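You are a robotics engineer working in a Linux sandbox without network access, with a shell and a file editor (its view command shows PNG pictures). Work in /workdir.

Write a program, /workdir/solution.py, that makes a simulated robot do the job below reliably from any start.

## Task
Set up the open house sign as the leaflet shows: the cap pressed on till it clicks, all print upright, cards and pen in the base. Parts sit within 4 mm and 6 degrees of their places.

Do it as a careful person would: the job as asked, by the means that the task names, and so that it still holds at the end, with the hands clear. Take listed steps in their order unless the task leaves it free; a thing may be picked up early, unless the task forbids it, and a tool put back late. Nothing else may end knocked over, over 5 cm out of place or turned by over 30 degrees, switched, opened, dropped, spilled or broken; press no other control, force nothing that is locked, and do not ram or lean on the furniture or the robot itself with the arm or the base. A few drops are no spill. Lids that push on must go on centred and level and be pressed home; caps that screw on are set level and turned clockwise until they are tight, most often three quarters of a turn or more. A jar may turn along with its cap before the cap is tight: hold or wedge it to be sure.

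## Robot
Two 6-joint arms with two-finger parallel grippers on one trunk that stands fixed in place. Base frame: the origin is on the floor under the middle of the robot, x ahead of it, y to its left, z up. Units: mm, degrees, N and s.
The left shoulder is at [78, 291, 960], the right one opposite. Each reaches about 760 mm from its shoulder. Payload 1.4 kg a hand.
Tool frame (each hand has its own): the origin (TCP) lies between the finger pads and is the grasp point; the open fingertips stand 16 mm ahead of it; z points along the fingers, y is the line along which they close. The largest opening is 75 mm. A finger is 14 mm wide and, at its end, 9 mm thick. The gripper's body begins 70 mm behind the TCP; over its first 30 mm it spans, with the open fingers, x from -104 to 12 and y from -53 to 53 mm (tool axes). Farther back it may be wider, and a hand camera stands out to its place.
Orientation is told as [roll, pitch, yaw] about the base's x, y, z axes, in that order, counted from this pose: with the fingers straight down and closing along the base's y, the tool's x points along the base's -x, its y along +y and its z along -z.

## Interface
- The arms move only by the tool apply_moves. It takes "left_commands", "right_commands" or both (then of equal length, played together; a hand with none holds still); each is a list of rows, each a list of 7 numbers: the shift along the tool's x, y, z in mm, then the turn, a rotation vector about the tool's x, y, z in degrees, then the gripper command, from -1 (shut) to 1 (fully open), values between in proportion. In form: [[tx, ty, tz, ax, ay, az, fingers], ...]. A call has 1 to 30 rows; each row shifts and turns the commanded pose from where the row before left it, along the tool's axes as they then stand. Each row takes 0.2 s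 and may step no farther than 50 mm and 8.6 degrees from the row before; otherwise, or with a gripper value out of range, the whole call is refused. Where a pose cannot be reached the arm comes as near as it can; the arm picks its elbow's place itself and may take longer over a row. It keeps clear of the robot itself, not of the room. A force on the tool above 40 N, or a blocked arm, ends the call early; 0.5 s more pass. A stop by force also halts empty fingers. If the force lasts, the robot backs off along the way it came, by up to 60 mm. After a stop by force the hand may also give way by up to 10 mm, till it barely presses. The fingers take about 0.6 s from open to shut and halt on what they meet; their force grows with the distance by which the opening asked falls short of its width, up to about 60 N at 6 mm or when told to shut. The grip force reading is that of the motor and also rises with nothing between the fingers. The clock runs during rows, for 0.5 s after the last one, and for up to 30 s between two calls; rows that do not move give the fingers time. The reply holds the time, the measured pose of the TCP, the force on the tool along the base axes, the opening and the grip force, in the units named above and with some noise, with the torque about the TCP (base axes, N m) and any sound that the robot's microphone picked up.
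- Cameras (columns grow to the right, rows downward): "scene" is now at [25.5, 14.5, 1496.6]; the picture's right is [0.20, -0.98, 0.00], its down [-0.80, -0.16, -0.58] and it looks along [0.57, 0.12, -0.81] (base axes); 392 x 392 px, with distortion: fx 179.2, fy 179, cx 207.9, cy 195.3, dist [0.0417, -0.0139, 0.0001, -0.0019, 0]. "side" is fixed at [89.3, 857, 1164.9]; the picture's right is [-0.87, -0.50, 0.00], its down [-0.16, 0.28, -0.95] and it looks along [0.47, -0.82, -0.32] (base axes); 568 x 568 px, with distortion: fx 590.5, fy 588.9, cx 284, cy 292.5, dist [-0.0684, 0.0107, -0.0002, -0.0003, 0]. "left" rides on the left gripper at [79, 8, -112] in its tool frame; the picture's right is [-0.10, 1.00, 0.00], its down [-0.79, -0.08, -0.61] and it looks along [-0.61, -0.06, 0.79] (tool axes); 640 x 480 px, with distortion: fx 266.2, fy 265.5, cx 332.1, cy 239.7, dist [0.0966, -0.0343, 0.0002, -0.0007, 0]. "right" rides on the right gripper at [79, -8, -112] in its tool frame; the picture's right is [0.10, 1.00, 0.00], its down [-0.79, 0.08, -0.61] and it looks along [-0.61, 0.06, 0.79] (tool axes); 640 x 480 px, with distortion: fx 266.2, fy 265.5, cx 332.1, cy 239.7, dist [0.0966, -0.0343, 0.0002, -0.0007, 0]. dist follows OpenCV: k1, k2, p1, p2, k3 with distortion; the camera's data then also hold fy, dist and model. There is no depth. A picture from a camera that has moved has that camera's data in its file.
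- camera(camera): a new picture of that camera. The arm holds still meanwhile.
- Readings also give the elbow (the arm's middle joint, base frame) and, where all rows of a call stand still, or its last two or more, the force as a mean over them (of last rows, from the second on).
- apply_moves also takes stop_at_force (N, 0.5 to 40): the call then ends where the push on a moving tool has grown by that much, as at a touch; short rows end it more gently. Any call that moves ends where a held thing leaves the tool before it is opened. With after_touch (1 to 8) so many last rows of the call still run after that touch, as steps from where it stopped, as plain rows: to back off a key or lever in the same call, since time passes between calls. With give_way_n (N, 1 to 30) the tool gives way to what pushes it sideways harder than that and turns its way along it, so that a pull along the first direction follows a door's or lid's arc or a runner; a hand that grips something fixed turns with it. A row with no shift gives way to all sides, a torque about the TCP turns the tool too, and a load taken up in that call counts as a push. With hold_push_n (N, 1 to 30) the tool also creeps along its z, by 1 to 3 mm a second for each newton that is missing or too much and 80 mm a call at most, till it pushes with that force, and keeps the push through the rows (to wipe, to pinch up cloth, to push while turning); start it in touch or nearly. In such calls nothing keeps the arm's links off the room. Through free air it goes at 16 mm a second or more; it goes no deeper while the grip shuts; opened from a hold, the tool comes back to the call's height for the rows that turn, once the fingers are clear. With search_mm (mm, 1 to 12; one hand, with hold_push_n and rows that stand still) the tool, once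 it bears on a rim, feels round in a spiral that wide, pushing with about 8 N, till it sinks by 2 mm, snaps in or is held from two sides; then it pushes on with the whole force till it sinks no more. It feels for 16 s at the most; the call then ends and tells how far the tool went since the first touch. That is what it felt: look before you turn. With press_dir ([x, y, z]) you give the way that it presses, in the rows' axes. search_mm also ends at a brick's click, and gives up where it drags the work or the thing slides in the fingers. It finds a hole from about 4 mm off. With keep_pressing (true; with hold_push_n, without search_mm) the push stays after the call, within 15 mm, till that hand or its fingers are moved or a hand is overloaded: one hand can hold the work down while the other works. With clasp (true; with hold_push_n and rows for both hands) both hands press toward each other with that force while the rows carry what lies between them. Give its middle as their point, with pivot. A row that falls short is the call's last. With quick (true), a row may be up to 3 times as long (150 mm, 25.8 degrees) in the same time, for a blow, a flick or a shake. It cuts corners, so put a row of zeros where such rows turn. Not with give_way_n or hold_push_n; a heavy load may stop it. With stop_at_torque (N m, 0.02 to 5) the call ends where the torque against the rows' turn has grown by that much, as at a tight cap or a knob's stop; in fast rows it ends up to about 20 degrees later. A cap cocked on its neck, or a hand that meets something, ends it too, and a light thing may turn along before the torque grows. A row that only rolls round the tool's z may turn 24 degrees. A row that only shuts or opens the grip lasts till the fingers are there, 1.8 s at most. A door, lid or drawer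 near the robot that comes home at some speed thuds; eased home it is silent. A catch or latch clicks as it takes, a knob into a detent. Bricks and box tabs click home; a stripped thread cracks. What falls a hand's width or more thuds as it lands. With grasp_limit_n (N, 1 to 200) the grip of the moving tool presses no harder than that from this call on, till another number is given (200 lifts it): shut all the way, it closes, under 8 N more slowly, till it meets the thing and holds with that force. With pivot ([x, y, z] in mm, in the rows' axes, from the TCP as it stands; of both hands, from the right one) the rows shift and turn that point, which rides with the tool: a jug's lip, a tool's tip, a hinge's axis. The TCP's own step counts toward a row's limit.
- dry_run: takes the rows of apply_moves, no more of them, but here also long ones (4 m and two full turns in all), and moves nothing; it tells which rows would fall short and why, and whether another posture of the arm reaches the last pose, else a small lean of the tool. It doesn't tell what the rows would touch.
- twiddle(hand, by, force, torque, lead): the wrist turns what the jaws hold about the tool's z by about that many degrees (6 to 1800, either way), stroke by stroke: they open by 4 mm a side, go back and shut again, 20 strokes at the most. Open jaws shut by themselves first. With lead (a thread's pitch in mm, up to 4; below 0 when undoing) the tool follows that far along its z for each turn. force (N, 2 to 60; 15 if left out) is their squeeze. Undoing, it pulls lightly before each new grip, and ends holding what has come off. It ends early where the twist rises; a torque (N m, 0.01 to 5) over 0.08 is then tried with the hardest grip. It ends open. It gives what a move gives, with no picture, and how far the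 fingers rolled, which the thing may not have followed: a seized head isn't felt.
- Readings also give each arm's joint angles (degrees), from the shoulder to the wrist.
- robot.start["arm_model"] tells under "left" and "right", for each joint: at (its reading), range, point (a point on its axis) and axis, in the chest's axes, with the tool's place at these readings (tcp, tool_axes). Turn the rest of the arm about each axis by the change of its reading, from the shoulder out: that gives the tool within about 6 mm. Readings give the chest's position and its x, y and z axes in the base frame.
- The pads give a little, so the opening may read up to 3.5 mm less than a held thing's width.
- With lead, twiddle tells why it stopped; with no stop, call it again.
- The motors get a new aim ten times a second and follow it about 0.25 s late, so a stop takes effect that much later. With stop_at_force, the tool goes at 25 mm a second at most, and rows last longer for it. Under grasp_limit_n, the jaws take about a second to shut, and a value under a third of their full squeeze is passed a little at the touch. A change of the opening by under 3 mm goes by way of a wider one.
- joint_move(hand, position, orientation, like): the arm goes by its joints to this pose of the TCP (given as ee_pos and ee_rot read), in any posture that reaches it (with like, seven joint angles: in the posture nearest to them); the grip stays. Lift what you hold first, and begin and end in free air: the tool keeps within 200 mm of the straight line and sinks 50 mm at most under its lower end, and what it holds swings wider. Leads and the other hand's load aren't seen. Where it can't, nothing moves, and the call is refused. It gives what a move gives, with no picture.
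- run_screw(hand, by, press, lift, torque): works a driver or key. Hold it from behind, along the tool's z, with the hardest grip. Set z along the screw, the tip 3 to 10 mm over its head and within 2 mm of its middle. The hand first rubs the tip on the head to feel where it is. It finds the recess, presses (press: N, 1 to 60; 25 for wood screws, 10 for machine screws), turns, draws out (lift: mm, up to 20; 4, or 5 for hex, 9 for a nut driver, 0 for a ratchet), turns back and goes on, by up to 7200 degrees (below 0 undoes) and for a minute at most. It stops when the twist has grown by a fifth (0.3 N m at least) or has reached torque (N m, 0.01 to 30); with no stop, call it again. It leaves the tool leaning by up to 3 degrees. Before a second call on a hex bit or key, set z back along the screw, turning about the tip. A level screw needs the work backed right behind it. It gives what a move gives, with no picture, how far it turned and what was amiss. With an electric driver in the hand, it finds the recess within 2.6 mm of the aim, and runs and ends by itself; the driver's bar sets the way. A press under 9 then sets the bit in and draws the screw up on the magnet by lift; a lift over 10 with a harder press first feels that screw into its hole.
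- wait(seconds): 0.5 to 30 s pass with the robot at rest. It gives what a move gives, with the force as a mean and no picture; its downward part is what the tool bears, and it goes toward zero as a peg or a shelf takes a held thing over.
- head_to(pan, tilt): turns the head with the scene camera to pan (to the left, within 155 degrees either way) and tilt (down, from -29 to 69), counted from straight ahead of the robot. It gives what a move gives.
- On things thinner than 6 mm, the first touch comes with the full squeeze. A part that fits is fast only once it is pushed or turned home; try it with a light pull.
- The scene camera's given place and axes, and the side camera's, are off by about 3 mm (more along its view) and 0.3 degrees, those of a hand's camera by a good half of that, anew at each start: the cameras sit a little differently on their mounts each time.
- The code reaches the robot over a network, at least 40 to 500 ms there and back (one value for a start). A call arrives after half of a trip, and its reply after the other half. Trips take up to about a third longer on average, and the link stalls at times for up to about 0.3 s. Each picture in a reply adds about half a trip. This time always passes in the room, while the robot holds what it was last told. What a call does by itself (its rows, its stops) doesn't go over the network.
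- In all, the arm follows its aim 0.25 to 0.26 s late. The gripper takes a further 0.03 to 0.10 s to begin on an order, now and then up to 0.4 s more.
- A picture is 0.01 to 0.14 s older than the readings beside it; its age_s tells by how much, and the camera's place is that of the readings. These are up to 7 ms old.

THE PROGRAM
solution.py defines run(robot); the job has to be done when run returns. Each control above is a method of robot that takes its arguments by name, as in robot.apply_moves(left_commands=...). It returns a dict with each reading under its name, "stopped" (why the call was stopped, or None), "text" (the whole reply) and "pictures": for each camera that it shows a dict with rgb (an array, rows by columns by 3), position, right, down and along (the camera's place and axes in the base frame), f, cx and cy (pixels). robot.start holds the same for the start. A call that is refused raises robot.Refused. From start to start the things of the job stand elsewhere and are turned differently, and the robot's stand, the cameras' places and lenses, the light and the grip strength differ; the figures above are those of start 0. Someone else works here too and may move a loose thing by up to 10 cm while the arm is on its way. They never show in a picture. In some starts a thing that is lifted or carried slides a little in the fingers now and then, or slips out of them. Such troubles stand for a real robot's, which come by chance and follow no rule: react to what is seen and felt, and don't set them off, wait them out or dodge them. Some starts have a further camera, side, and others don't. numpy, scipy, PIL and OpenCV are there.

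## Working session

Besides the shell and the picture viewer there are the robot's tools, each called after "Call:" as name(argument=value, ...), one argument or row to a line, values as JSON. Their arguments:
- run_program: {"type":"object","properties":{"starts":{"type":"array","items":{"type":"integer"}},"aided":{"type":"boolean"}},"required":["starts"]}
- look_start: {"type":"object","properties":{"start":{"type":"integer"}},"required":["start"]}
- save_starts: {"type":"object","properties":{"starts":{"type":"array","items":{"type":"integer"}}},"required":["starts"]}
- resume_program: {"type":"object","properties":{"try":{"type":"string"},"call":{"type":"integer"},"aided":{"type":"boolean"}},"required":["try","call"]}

Start 0 reads:
time_s: 0.0
left_ee_pos: [298.5, 157.4, 1014.5]
left_ee_rot: [0.5, -1.3, -1.0]
left_force: [0.6, -0.1, -0.5]
left_torque: [0.01, -0.01, -0.03]
left_gripper_width: 75.1
left_grasp_force: 0.0
left_joint angles: [27.4, 9.3, 0.0, 86.5, 83.2, 91.0, 26.5]
left_elbow: [112.2, 272.8, 1220.2]
right_ee_pos: [271.7, -445.3, 969.1]
right_ee_rot: [-0.7, 1.4, -0.7]
right_force: [0.7, 0.0, 1.1]
right_torque: [-0.01, -0.01, 0.01]
right_gripper_width: 74.9
right_grasp_force: 0.0
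right_joint angles: [-28.9, 5.7, 0.0, 101.3, 73.9, 91.3, -28.2]
right_elbow: [102.2, -323.4, 1222.4]
chest position: [0.0, -0.0, 960.0]
chest axes: [[1.0, 0.0, 0.0], [0.0, 1.0, 0.0], [0.0, 0.0, 1.0]]
head pan, tilt: [11.4, 54.2]
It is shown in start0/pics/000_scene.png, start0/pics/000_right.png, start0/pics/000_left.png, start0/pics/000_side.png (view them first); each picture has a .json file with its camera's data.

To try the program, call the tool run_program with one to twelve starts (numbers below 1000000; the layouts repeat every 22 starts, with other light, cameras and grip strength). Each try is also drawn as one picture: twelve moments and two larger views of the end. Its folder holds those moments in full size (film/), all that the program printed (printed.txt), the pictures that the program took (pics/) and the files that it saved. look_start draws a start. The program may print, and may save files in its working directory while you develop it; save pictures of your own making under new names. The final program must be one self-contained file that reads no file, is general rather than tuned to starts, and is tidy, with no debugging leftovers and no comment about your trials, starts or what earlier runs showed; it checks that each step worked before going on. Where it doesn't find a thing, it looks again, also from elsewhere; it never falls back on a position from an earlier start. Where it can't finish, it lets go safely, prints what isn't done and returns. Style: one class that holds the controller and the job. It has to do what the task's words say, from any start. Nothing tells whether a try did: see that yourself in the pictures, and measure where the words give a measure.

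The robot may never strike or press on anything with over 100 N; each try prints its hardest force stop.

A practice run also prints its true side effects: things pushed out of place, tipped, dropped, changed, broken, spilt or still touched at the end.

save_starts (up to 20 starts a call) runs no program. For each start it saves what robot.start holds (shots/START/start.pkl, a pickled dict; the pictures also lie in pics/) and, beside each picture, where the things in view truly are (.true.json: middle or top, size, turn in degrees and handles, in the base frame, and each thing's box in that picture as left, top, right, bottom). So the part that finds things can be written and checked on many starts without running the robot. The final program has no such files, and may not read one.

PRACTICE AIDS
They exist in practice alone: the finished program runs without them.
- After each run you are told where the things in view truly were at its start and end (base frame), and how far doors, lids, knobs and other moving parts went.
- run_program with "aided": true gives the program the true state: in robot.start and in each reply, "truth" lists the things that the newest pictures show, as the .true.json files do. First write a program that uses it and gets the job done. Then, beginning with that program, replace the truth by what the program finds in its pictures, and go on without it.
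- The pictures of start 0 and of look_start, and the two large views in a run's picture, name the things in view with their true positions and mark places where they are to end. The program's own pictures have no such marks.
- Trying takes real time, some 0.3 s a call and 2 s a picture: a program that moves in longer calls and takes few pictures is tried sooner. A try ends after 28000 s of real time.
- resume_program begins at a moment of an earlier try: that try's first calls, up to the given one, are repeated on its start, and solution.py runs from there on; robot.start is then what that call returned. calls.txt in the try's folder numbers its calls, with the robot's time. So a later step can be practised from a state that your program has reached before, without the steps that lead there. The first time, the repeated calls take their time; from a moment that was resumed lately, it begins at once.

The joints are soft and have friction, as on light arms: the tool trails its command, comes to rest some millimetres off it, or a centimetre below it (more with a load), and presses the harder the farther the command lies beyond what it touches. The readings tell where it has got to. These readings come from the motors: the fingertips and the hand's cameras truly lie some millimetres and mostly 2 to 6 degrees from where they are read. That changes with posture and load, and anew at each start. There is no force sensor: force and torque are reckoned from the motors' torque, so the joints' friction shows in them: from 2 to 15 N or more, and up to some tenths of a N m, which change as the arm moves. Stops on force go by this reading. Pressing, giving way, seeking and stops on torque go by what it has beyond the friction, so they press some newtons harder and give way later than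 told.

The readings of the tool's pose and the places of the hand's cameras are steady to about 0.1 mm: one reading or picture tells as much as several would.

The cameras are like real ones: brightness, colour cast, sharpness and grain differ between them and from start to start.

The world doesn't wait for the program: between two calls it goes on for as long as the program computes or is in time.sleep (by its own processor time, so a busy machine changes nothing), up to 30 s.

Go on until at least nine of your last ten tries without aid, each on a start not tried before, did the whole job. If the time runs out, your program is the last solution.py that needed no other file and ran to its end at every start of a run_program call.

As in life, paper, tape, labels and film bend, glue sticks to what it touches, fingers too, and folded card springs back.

```bash
cd /workdir; ls -laR . | head -50; nproc; free -g; python3 -V; pip list 2>/dev/null
```

```text
.:
total 16
drwxr-xr-x  4 agent agent 4096 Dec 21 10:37 .
drwxr-xr-x 22 root  root  4096 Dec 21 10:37 ..
drwxr-xr-x  2 agent agent 4096 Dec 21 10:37 pics
drwxr-xr-x  3 agent agent 4096 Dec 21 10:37 start0

./pics:
total 8
drwxr-xr-x 2 agent agent 4096 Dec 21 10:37 .
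drwxr-xr-x 4 agent agent 4096 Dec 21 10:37 ..

./start0:
total 12
drwxr-xr-x 3 agent agent 4096 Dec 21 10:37 .
drwxr-xr-x 4 agent agent 4096 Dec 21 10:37 ..
drwxr-xr-x 2 agent agent 4096 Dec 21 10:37 pics

./start0/pics:
total 1280
drwxr-xr-x 2 agent agent   4096 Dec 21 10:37 .
drwxr-xr-x 3 agent agent   4096 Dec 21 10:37 ..
-rw-r--r-- 1 agent agent    275 Jan  1  1970 000_left.json
-rw-r--r-- 1 agent agent 349159 Jan  1  1970 000_left.png
-rw-r--r-- 1 agent agent    276 Jan  1  1970 000_right.json
-rw-r--r-- 1 agent agent 345801 Jan  1  1970 000_right.png
-rw-r--r-- 1 agent agent    273 Jan  1  1970 000_scene.json
-rw-r--r-- 1 agent agent 197574 Jan  1  1970 000_scene.png
-rw-r--r-- 1 agent agent    275 Jan  1  1970 000_side.json
-rw-r--r-- 1 agent agent 383108 Jan  1  1970 000_side.png
2
               total        used        free      shared  buff/cache   available
Mem:               3           0           3           0           0           3
Swap:              0           0           0
Python 3.13.15
```

View /workdir/start0/pics/000_scene.png

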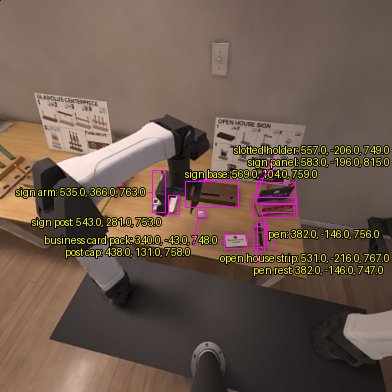

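View /workdir/start0/pics/000_right.png

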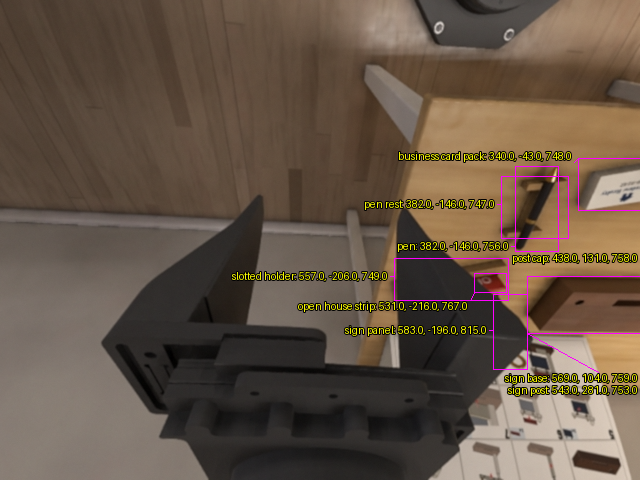

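View /workdir/start0/pics/000_left.png

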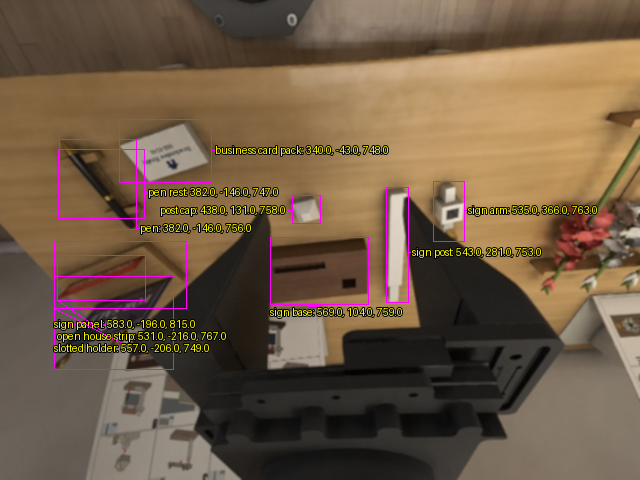

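View /workdir/start0/pics/000_side.png

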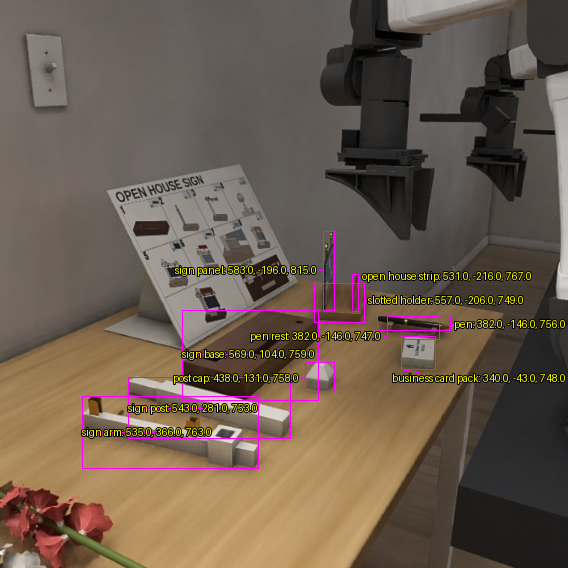

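Call:
save_starts(
  starts=[0,1,2,3,4,5,6,7,8,9,10,11,12,13,14,15,16,17,18,19],
)

```text
shots/0: start.pkl, pics/000_scene.true.json, pics/000_right.true.json, pics/000_left.true.json, pics/000_side.true.json
shots/1: start.pkl, pics/000_scene.true.json, pics/000_right.true.json, pics/000_left.true.json, pics/000_side.true.json
shots/2: start.pkl, pics/000_scene.true.json, pics/000_right.true.json, pics/000_left.true.json, pics/000_side.true.json
shots/3: start.pkl, pics/000_scene.true.json, pics/000_right.true.json, pics/000_left.true.json, pics/000_side.true.json
shots/4: start.pkl, pics/000_scene.true.json, pics/000_right.true.json, pics/000_left.true.json, pics/000_side.true.json
shots/5: start.pkl, pics/000_scene.true.json, pics/000_right.true.json, pics/000_left.true.json, pics/000_side.true.json
shots/6: start.pkl, pics/000_scene.true.json, pics/000_right.true.json, pics/000_left.true.json, pics/000_side.true.json
shots/7: start.pkl, pics/000_scene.true.json, pics/000_right.true.json, pics/000_left.true.json, pics/000_side.true.json
shots/8: start.pkl, pics/000_scene.true.json, pics/000_right.true.json, pics/000_left.true.json, pics/000_side.true.json
shots/9: start.pkl, pics/000_scene.true.json, pics/000_right.true.json, pics/000_left.true.json, pics/000_side.true.json
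shots/10: start.pkl, pics/000_scene.true.json, pics/000_right.true.json, pics/000_left.true.json, pics/000_side.true.json
shots/11: start.pkl, pics/000_scene.true.json, pics/000_right.true.json, pics/000_left.true.json, pics/000_side.true.json
shots/12: start.pkl, pics/000_scene.true.json, pics/000_right.true.json, pics/000_left.true.json, pics/000_side.true.json
shots/13: start.pkl, pics/000_scene.true.json, pics/000_right.true.json, pics/000_left.true.json, pics/000_side.true.json
shots/14: start.pkl, pics/000_scene.true.json, pics/000_right.true.json, pics/000_left.true.json, pics/000_side.true.json
shots/15: start.pkl, pics/000_scene.true.json, pics/000_right.true.json, pics/000_left.true.json, pics/000_side.true.json
shots/16: start.pkl, pics/000_scene.true.json, pics/000_right.true.json, pics/000_left.true.json, pics/000_side.true.json
shots/17: start.pkl, pics/000_scene.true.json, pics/000_right.true.json, pics/000_left.true.json, pics/000_side.true.json
shots/18: start.pkl, pics/000_scene.true.json, pics/000_right.true.json, pics/000_left.true.json, pics/000_side.true.json
shots/19: start.pkl, pics/000_scene.true.json, pics/000_right.true.json, pics/000_left.true.json, pics/000_side.true.json
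```

```bash
cd /workdir; cat start0/pics/*.json; python3 -c "
import numpy, scipy, PIL, cv2; print(numpy.__version__, scipy.__version__, PIL.__version__, cv2.__version__)"; python3 -c "import matplotlib; print(matplotlib.__version__)"; python3 -c "import torch"; python3 -c "import sklearn"; python3 -c "import numba"; which gcc g++ cc
```

```text
{"position": [216.3, 165.6, 1124.8], "right": [0.1138, 0.9934, 0.0093], "down": [0.771, -0.0942, 0.6298], "along": [0.6266, -0.0644, -0.7767], "f": 266.2, "cx": 332.1, "cy": 239.7, "fy": 265.5, "dist": [0.0966, -0.0343, 0.0002, -0.0007, 0], "model": "radial", "age_s": 0.049}{"position": [195.2, -449.6, 1082.9], "right": [-0.0853, 0.9963, -0.0113], "down": [0.8026, 0.0754, 0.5917], "along": [0.5903, 0.0415, -0.806], "f": 266.2, "cx": 332.1, "cy": 239.7, "fy": 265.5, "dist": [0.0966, -0.0343, 0.0002, -0.0007, 0], "model": "radial", "age_s": 0.047}{"position": [25.5, 14.5, 1496.6], "right": [0.1979, -0.9802, 0.0], "down": [-0.7953, -0.1605, -0.5846], "along": [0.5731, 0.1157, -0.8113], "f": 179.2, "cx": 207.9, "cy": 195.3, "fy": 179.0, "dist": [0.0417, -0.0139, 0.0001, -0.0019, 0], "model": "radial", "age_s": 0.051}{"position": [89.3, 857.0, 1164.9], "right": [-0.8678, -0.497, 0.0], "down": [-0.1608, 0.2808, -0.9462], "along": [0.4702, -0.8211, -0.3236], "f": 590.5, "cx": 284.0, "cy": 292.5, "fy": 588.9, "dist": [-0.0684, 0.0107, -0.0002, -0.0003, 0], "model": "radial", "age_s": 0.091}2.3.5 1.16.1 12.3.0 4.12.0Traceback (most recent call last):
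  File "<string>", line 1, in <module>
    import matplotlib; print(matplotlib.__version__)
    ^^^^^^^^^^^^^^^^^
ModuleNotFoundError: No module named 'matplotlib'
Traceback (most recent call last):
  File "<string>", line 1, in <module>
    import torch
ModuleNotFoundError: No module named 'torch'
Traceback (most recent call last):
  File "<string>", line 1, in <module>
    import sklearn
ModuleNotFoundError: No module named 'sklearn'
Traceback (most recent call last):
  File "<string>", line 1, in <module>
    import numba
ModuleNotFoundError: No module named 'numba'
which: no gcc in (/usr/local/sbin:/usr/local/bin:/usr/sbin:/usr/bin:/sbin:/bin)
which: no g++ in (/usr/local/sbin:/usr/local/bin:/usr/sbin:/usr/bin:/sbin:/bin)
which: no cc in (/usr/local/sbin:/usr/local/bin:/usr/sbin:/usr/bin:/sbin:/bin)
```

```bash
cd /workdir; ls shots/0 shots/0/pics; cat shots/0/pics/000_scene.true.json; echo; cat shots/0/pics/000_left.true.json; python3 -c "
import pickle
s=pickle.load(open('shots/0/start.pkl','rb'))
for k,v in s.items():
    if k!='pictures': print(k,':',v)
for k,v in s['pictures'].items():
    print(k,{a:(b if a!='rgb' else b.shape) for a,b in v.items()})
"
```

```text
shots/0:
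pics
start.pkl

shots/0/pics:
000_left.json
000_left.png
000_left.true.json
000_right.json
000_right.png
000_right.true.json
000_scene.json
000_scene.png
000_scene.true.json
000_side.json
000_side.png
000_side.true.json
{"time_s": 0.0, "things": [{"name": "sign base", "centre": [569.0, 104.0, 759.0], "size": [250.0, 110.0, 38.0], "yaw": -88.0, "tilt": 0, "foot_top_z": [740.0, 778.0], "box": [185, 181, 238, 207]}, {"name": "sign post", "centre": [543.0, 281.0, 753.0], "size": [26.0, 26.0, 255.0], "yaw": -87.0, "tilt": 90, "foot_top_z": [740.0, 766.0], "box": [168, 195, 179, 214]}, {"name": "sign arm", "centre": [535.0, 366.0, 763.0], "size": [245.0, 44.0, 46.0], "yaw": 10.0, "tilt": 0, "foot_top_z": [740.0, 786.0], "box": [152, 170, 165, 212]}, {"name": "sign panel", "centre": [583.0, -196.0, 815.0], "size": [160.0, 5.0, 138.0], "yaw": -70.0, "tilt": 0, "foot_top_z": [746.0, 884.0], "box": [256, 182, 295, 203]}, {"name": "open house strip", "centre": [531.0, -216.0, 767.0], "size": [150.0, 4.0, 42.0], "yaw": -70.0, "tilt": 0, "foot_top_z": [746.0, 788.0], "box": [261, 204, 294, 212]}, {"name": "business card pack", "centre": [340.0, -43.0, 748.0], "size": [89.0, 16.0, 51.0], "yaw": -75.0, "tilt": 90, "foot_top_z": [740.0, 756.0], "box": [224, 234, 247, 248]}, {"name": "pen", "centre": [382.0, -146.0, 756.0], "size": [12.0, 12.0, 134.0], "yaw": -81.0, "tilt": 90, "foot_top_z": [748.0, 763.0], "box": [257, 222, 264, 251]}, {"name": "post cap", "centre": [438.0, 131.0, 758.0], "size": [36.0, 36.0, 36.0], "yaw": 102.0, "tilt": 0, "foot_top_z": [740.0, 776.0], "box": [197, 210, 205, 219]}, {"name": "pen rest", "centre": [382.0, -146.0, 747.0], "size": [48.0, 90.0, 15.0], "yaw": -81.0, "tilt": 0, "foot_top_z": [740.0, 755.0], "box": [253, 226, 267, 247]}, {"name": "slotted holder",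 "centre": [557.0, -206.0, 749.0], "size": [180.0, 90.0, 18.0], "yaw": -70.0, "tilt": 0, "foot_top_z": [740.0, 758.0], "box": [253, 197, 296, 217]}]}
{"time_s": 0.0, "things": [{"name": "sign base", "centre": [569.0, 104.0, 759.0], "size": [250.0, 110.0, 38.0], "yaw": -88.0, "tilt": 0, "foot_top_z": [740.0, 778.0], "box": [270, 237, 368, 304]}, {"name": "sign post", "centre": [543.0, 281.0, 753.0], "size": [26.0, 26.0, 255.0], "yaw": -87.0, "tilt": 90, "foot_top_z": [740.0, 766.0], "box": [386, 187, 408, 302]}, {"name": "sign arm", "centre": [535.0, 366.0, 763.0], "size": [245.0, 44.0, 46.0], "yaw": 10.0, "tilt": 0, "foot_top_z": [740.0, 786.0], "box": [433, 181, 464, 241]}, {"name": "sign panel", "centre": [583.0, -196.0, 815.0], "size": [160.0, 5.0, 138.0], "yaw": -70.0, "tilt": 0, "foot_top_z": [746.0, 884.0], "box": [54, 276, 173, 369]}, {"name": "open house strip", "centre": [531.0, -216.0, 767.0], "size": [150.0, 4.0, 42.0], "yaw": -70.0, "tilt": 0, "foot_top_z": [746.0, 788.0], "box": [57, 255, 145, 300]}, {"name": "business card pack", "centre": [340.0, -43.0, 748.0], "size": [89.0, 16.0, 51.0], "yaw": -75.0, "tilt": 90, "foot_top_z": [740.0, 756.0], "box": [119, 119, 211, 182]}, {"name": "pen", "centre": [382.0, -146.0, 756.0], "size": [12.0, 12.0, 134.0], "yaw": -81.0, "tilt": 90, "foot_top_z": [748.0, 763.0], "box": [59, 139, 136, 229]}, {"name": "post cap", "centre": [438.0, 131.0, 758.0], "size": [36.0, 36.0, 36.0], "yaw": 102.0, "tilt": 0, "foot_top_z": [740.0, 776.0], "box": [292, 195, 320, 223]}, {"name": "pen rest", "centre": [382.0, -146.0, 747.0], "size": [48.0, 90.0, 15.0], "yaw": -81.0, "tilt": 0, "foot_top_z": [740.0, 755.0], "box": [58, 149, 144, 218]}, {"name": "slotted holder", "centre": [557.0, -206.0, 749.0], "size": [180.0, 90.0, 18.0], "yaw":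 -70.0, "tilt": 0, "foot_top_z": [740.0, 758.0], "box": [54, 241, 186, 308]}]}stopped : None
text : time_s: 0.0
left_ee_pos: [298.5, 157.4, 1014.5]
left_ee_rot: [0.5, -1.3, -1.0]
left_force: [0.6, -0.1, -0.5]
left_torque: [0.01, -0.01, -0.03]
left_gripper_width: 75.1
left_grasp_force: 0.0
left_joint angles: [27.4, 9.3, 0.0, 86.5, 83.2, 91.0, 26.5]
left_elbow: [112.2, 272.8, 1220.2]
right_ee_pos: [271.7, -445.3, 969.1]
right_ee_rot: [-0.7, 1.4, -0.7]
right_force: [0.7, 0.0, 1.1]
right_torque: [-0.01, -0.01, 0.01]
right_gripper_width: 74.9
right_grasp_force: 0.0
right_joint angles: [-28.9, 5.7, 0.0, 101.3, 73.9, 91.3, -28.2]
right_elbow: [102.2, -323.4, 1222.4]
chest position: [0.0, -0.0, 960.0]
chest axes: [[1.0, 0.0, 0.0], [0.0, 1.0, 0.0], [0.0, 0.0, 1.0]]
head pan, tilt: [11.4, 54.2]
time_s : 0.0
left_ee_pos : [298.5, 157.4, 1014.5]
left_ee_rot : [0.5, -1.3, -1.0]
left_force : [0.6, -0.1, -0.5]
left_torque : [0.01, -0.01, -0.03]
left_gripper_width : 75.1
left_grasp_force : 0.0
left_joint angles : [27.4, 9.3, 0.0, 86.5, 83.2, 91.0, 26.5]
left_elbow : [112.2, 272.8, 1220.2]
right_ee_pos : [271.7, -445.3, 969.1]
right_ee_rot : [-0.7, 1.4, -0.7]
right_force : [0.7, 0.0, 1.1]
right_torque : [-0.01, -0.01, 0.01]
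right_gripper_width : 74.9
right_grasp_force : 0.0
right_joint angles : [-28.9, 5.7, 0.0, 101.3, 73.9, 91.3, -28.2]
right_elbow : [102.2, -323.4, 1222.4]
chest position : [0.0, -0.0, 960.0]
chest axes : [[1.0, 0.0, 0.0], [0.0, 1.0, 0.0], [0.0, 0.0, 1.0]]
head pan, tilt : [11.4, 54.2]
arm_model : {'left': {'at': [27.43, 9.31, 0.0, 86.47, 83.22, 91.0, 26.46], 'range': [[-148.0, 173.0], [-88.0, 118.0], [0.0, 0.0], [2.0, 175.0], [-88.0, 88.0], [2.0, 178.0], [-118.0, 118.0]], 'point': [[60.0, 300.0, -40.9], [77.7, 290.8, 0.0], [77.7, 290.8, 0.0], [115.7, 271.1, 260.5], [337.4, 156.0, 295.6], [373.6, 137.2, 222.3], [339.4, 155.7, 186.3]], 'axis': [[0.0, 0.0, -1.0], [0.4607, 0.8876, 0.0], [0.0, 0.0, 0.0], [0.4607, 0.8876, 0.0], [0.4607, 0.8876, 0.0], [0.8874, -0.4606, 0.0175], [-0.0236, -0.0075, 0.9997]], 'slides': [False, False, False, False, False, False, False], 'tcp': [298.5, 157.4, 54.3], 'tool_axes': [[-0.9996, 0.0169, -0.0235], [0.0167, 0.9998, 0.0079], [0.0236, 0.0075, -0.9997]]}, 'right': {'at': [-28.94, 5.72, 0.0, 101.31, 73.86, 91.31, -28.21], 'range': [[-148.0, 173.0], [-88.0, 118.0], [0.0, 0.0], [2.0, 175.0], [-88.0, 88.0], [2.0, 178.0], [-118.0, 118.0]], 'point': [[60.0, -300.0, -40.9], [77.5, -309.7, 0.0], [77.5, -309.7, 0.0], [100.5, -322.4, 262.7], [320.9, -444.2, 248.3], [354.5, -462.8, 173.7], [319.0, -444.1, 139.0]], 'axis': [[0.0, 0.0, 1.0], [0.4838, 0.8752, 0.0], [0.0, 0.0, 0.0], [0.4838, 0.8752, 0.0], [0.4838, 0.8752, 0.0], [-0.8751, 0.4838, 0.0155], [-0.0246, -0.0125, -0.9996]], 'slides': [False, False, False, False, False, False, False], 'tcp': [271.8, -445.2, 9.2], 'tool_axes': [[-0.9996, 0.0126, 0.0244], [0.0123, 0.9998, -0.0128], [-0.0246, -0.0125, -0.9996]]}}
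scene {'position': array([  25.5,   14.5, 1496.6]), 'right': array([ 0.1979, -0.9802,  0.    ]), 'down': array([-0.7953, -0.1605, -0.5846]), 'along': array([ 0.5731,  0.1157, -0.8113]), 'f': 179.2, 'cx': 207.9, 'cy': 195.3, 'fy': 179.0, 'dist': array([ 0.0417, -0.0139,  0.0001, -0.0019,  0.    ]), 'model': 'radial', 'age_s': 0.051, 'rgb': (392, 392, 3)}
right {'position': array([ 195.2, -449.6, 1082.9]), 'right': array([-0.0853,  0.9963, -0.0113]), 'down': array([0.8026, 0.0754, 0.5917]), 'along': array([ 0.5903,  0.0415, -0.806 ]), 'f': 266.2, 'cx': 332.1, 'cy': 239.7, 'fy': 265.5, 'dist': array([ 0.0966, -0.0343,  0.0002, -0.0007,  0.    ]), 'model': 'radial', 'age_s': 0.047, 'rgb': (480, 640, 3)}
left {'position': array([ 216.3,  165.6, 1124.8]), 'right': array([0.1138, 0.9934, 0.0093]), 'down': array([ 0.771 , -0.0942,  0.6298]), 'along': array([ 0.6266, -0.0644, -0.7767]), 'f': 266.2, 'cx': 332.1, 'cy': 239.7, 'fy': 265.5, 'dist': array([ 0.0966, -0.0343,  0.0002, -0.0007,  0.    ]), 'model': 'radial', 'age_s': 0.049, 'rgb': (480, 640, 3)}
side {'position': array([  89.3,  857. , 1164.9]), 'right': array([-0.8678, -0.497 ,  0.    ]), 'down': array([-0.1608,  0.2808, -0.9462]), 'along': array([ 0.4702, -0.8211, -0.3236]), 'f': 590.5, 'cx': 284.0, 'cy': 292.5, 'fy': 588.9, 'dist': array([-0.0684,  0.0107, -0.0002, -0.0003,  0.    ]), 'model': 'radial', 'age_s': 0.091, 'rgb': (568, 568, 3)}
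```

Call:
save_starts(
  starts=[20,21,22,23,24,25,26,27,28,29,30,31,32,33,34,35,36,37,38,39],
)

```text
shots/20: start.pkl, pics/000_scene.true.json, pics/000_right.true.json, pics/000_left.true.json, pics/000_side.true.json
shots/21: start.pkl, pics/000_scene.true.json, pics/000_right.true.json, pics/000_left.true.json, pics/000_side.true.json
shots/22: start.pkl, pics/000_scene.true.json, pics/000_right.true.json, pics/000_left.true.json, pics/000_side.true.json
shots/23: start.pkl, pics/000_scene.true.json, pics/000_right.true.json, pics/000_left.true.json, pics/000_side.true.json
shots/24: start.pkl, pics/000_scene.true.json, pics/000_right.true.json, pics/000_left.true.json, pics/000_side.true.json
shots/25: start.pkl, pics/000_scene.true.json, pics/000_right.true.json, pics/000_left.true.json, pics/000_side.true.json
shots/26: start.pkl, pics/000_scene.true.json, pics/000_right.true.json, pics/000_left.true.json, pics/000_side.true.json
shots/27: start.pkl, pics/000_scene.true.json, pics/000_right.true.json, pics/000_left.true.json, pics/000_side.true.json
shots/28: start.pkl, pics/000_scene.true.json, pics/000_right.true.json, pics/000_left.true.json, pics/000_side.true.json
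shots/29: start.pkl, pics/000_scene.true.json, pics/000_right.true.json, pics/000_left.true.json, pics/000_side.true.json
shots/30: start.pkl, pics/000_scene.true.json, pics/000_right.true.json, pics/000_left.true.json, pics/000_side.true.json
shots/31: start.pkl, pics/000_scene.true.json, pics/000_right.true.json, pics/000_left.true.json, pics/000_side.true.json
shots/32: start.pkl, pics/000_scene.true.json, pics/000_right.true.json, pics/000_left.true.json, pics/000_side.true.json
shots/33: start.pkl, pics/000_scene.true.json, pics/000_right.true.json, pics/000_left.true.json, pics/000_side.true.json
shots/34: start.pkl, pics/000_scene.true.json, pics/000_right.true.json, pics/000_left.true.json, pics/000_side.true.json
shots/35: start.pkl, pics/000_scene.true.json, pics/000_right.true.json, pics/000_left.true.json, pics/000_side.true.json
shots/36: start.pkl, pics/000_scene.true.json, pics/000_right.true.json, pics/000_left.true.json, pics/000_side.true.json
shots/37: start.pkl, pics/000_scene.true.json, pics/000_right.true.json, pics/000_left.true.json, pics/000_side.true.json
shots/38: start.pkl, pics/000_scene.true.json, pics/000_right.true.json, pics/000_left.true.json, pics/000_side.true.json
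shots/39: start.pkl, pics/000_scene.true.json, pics/000_right.true.json, pics/000_left.true.json, pics/000_side.true.json
```

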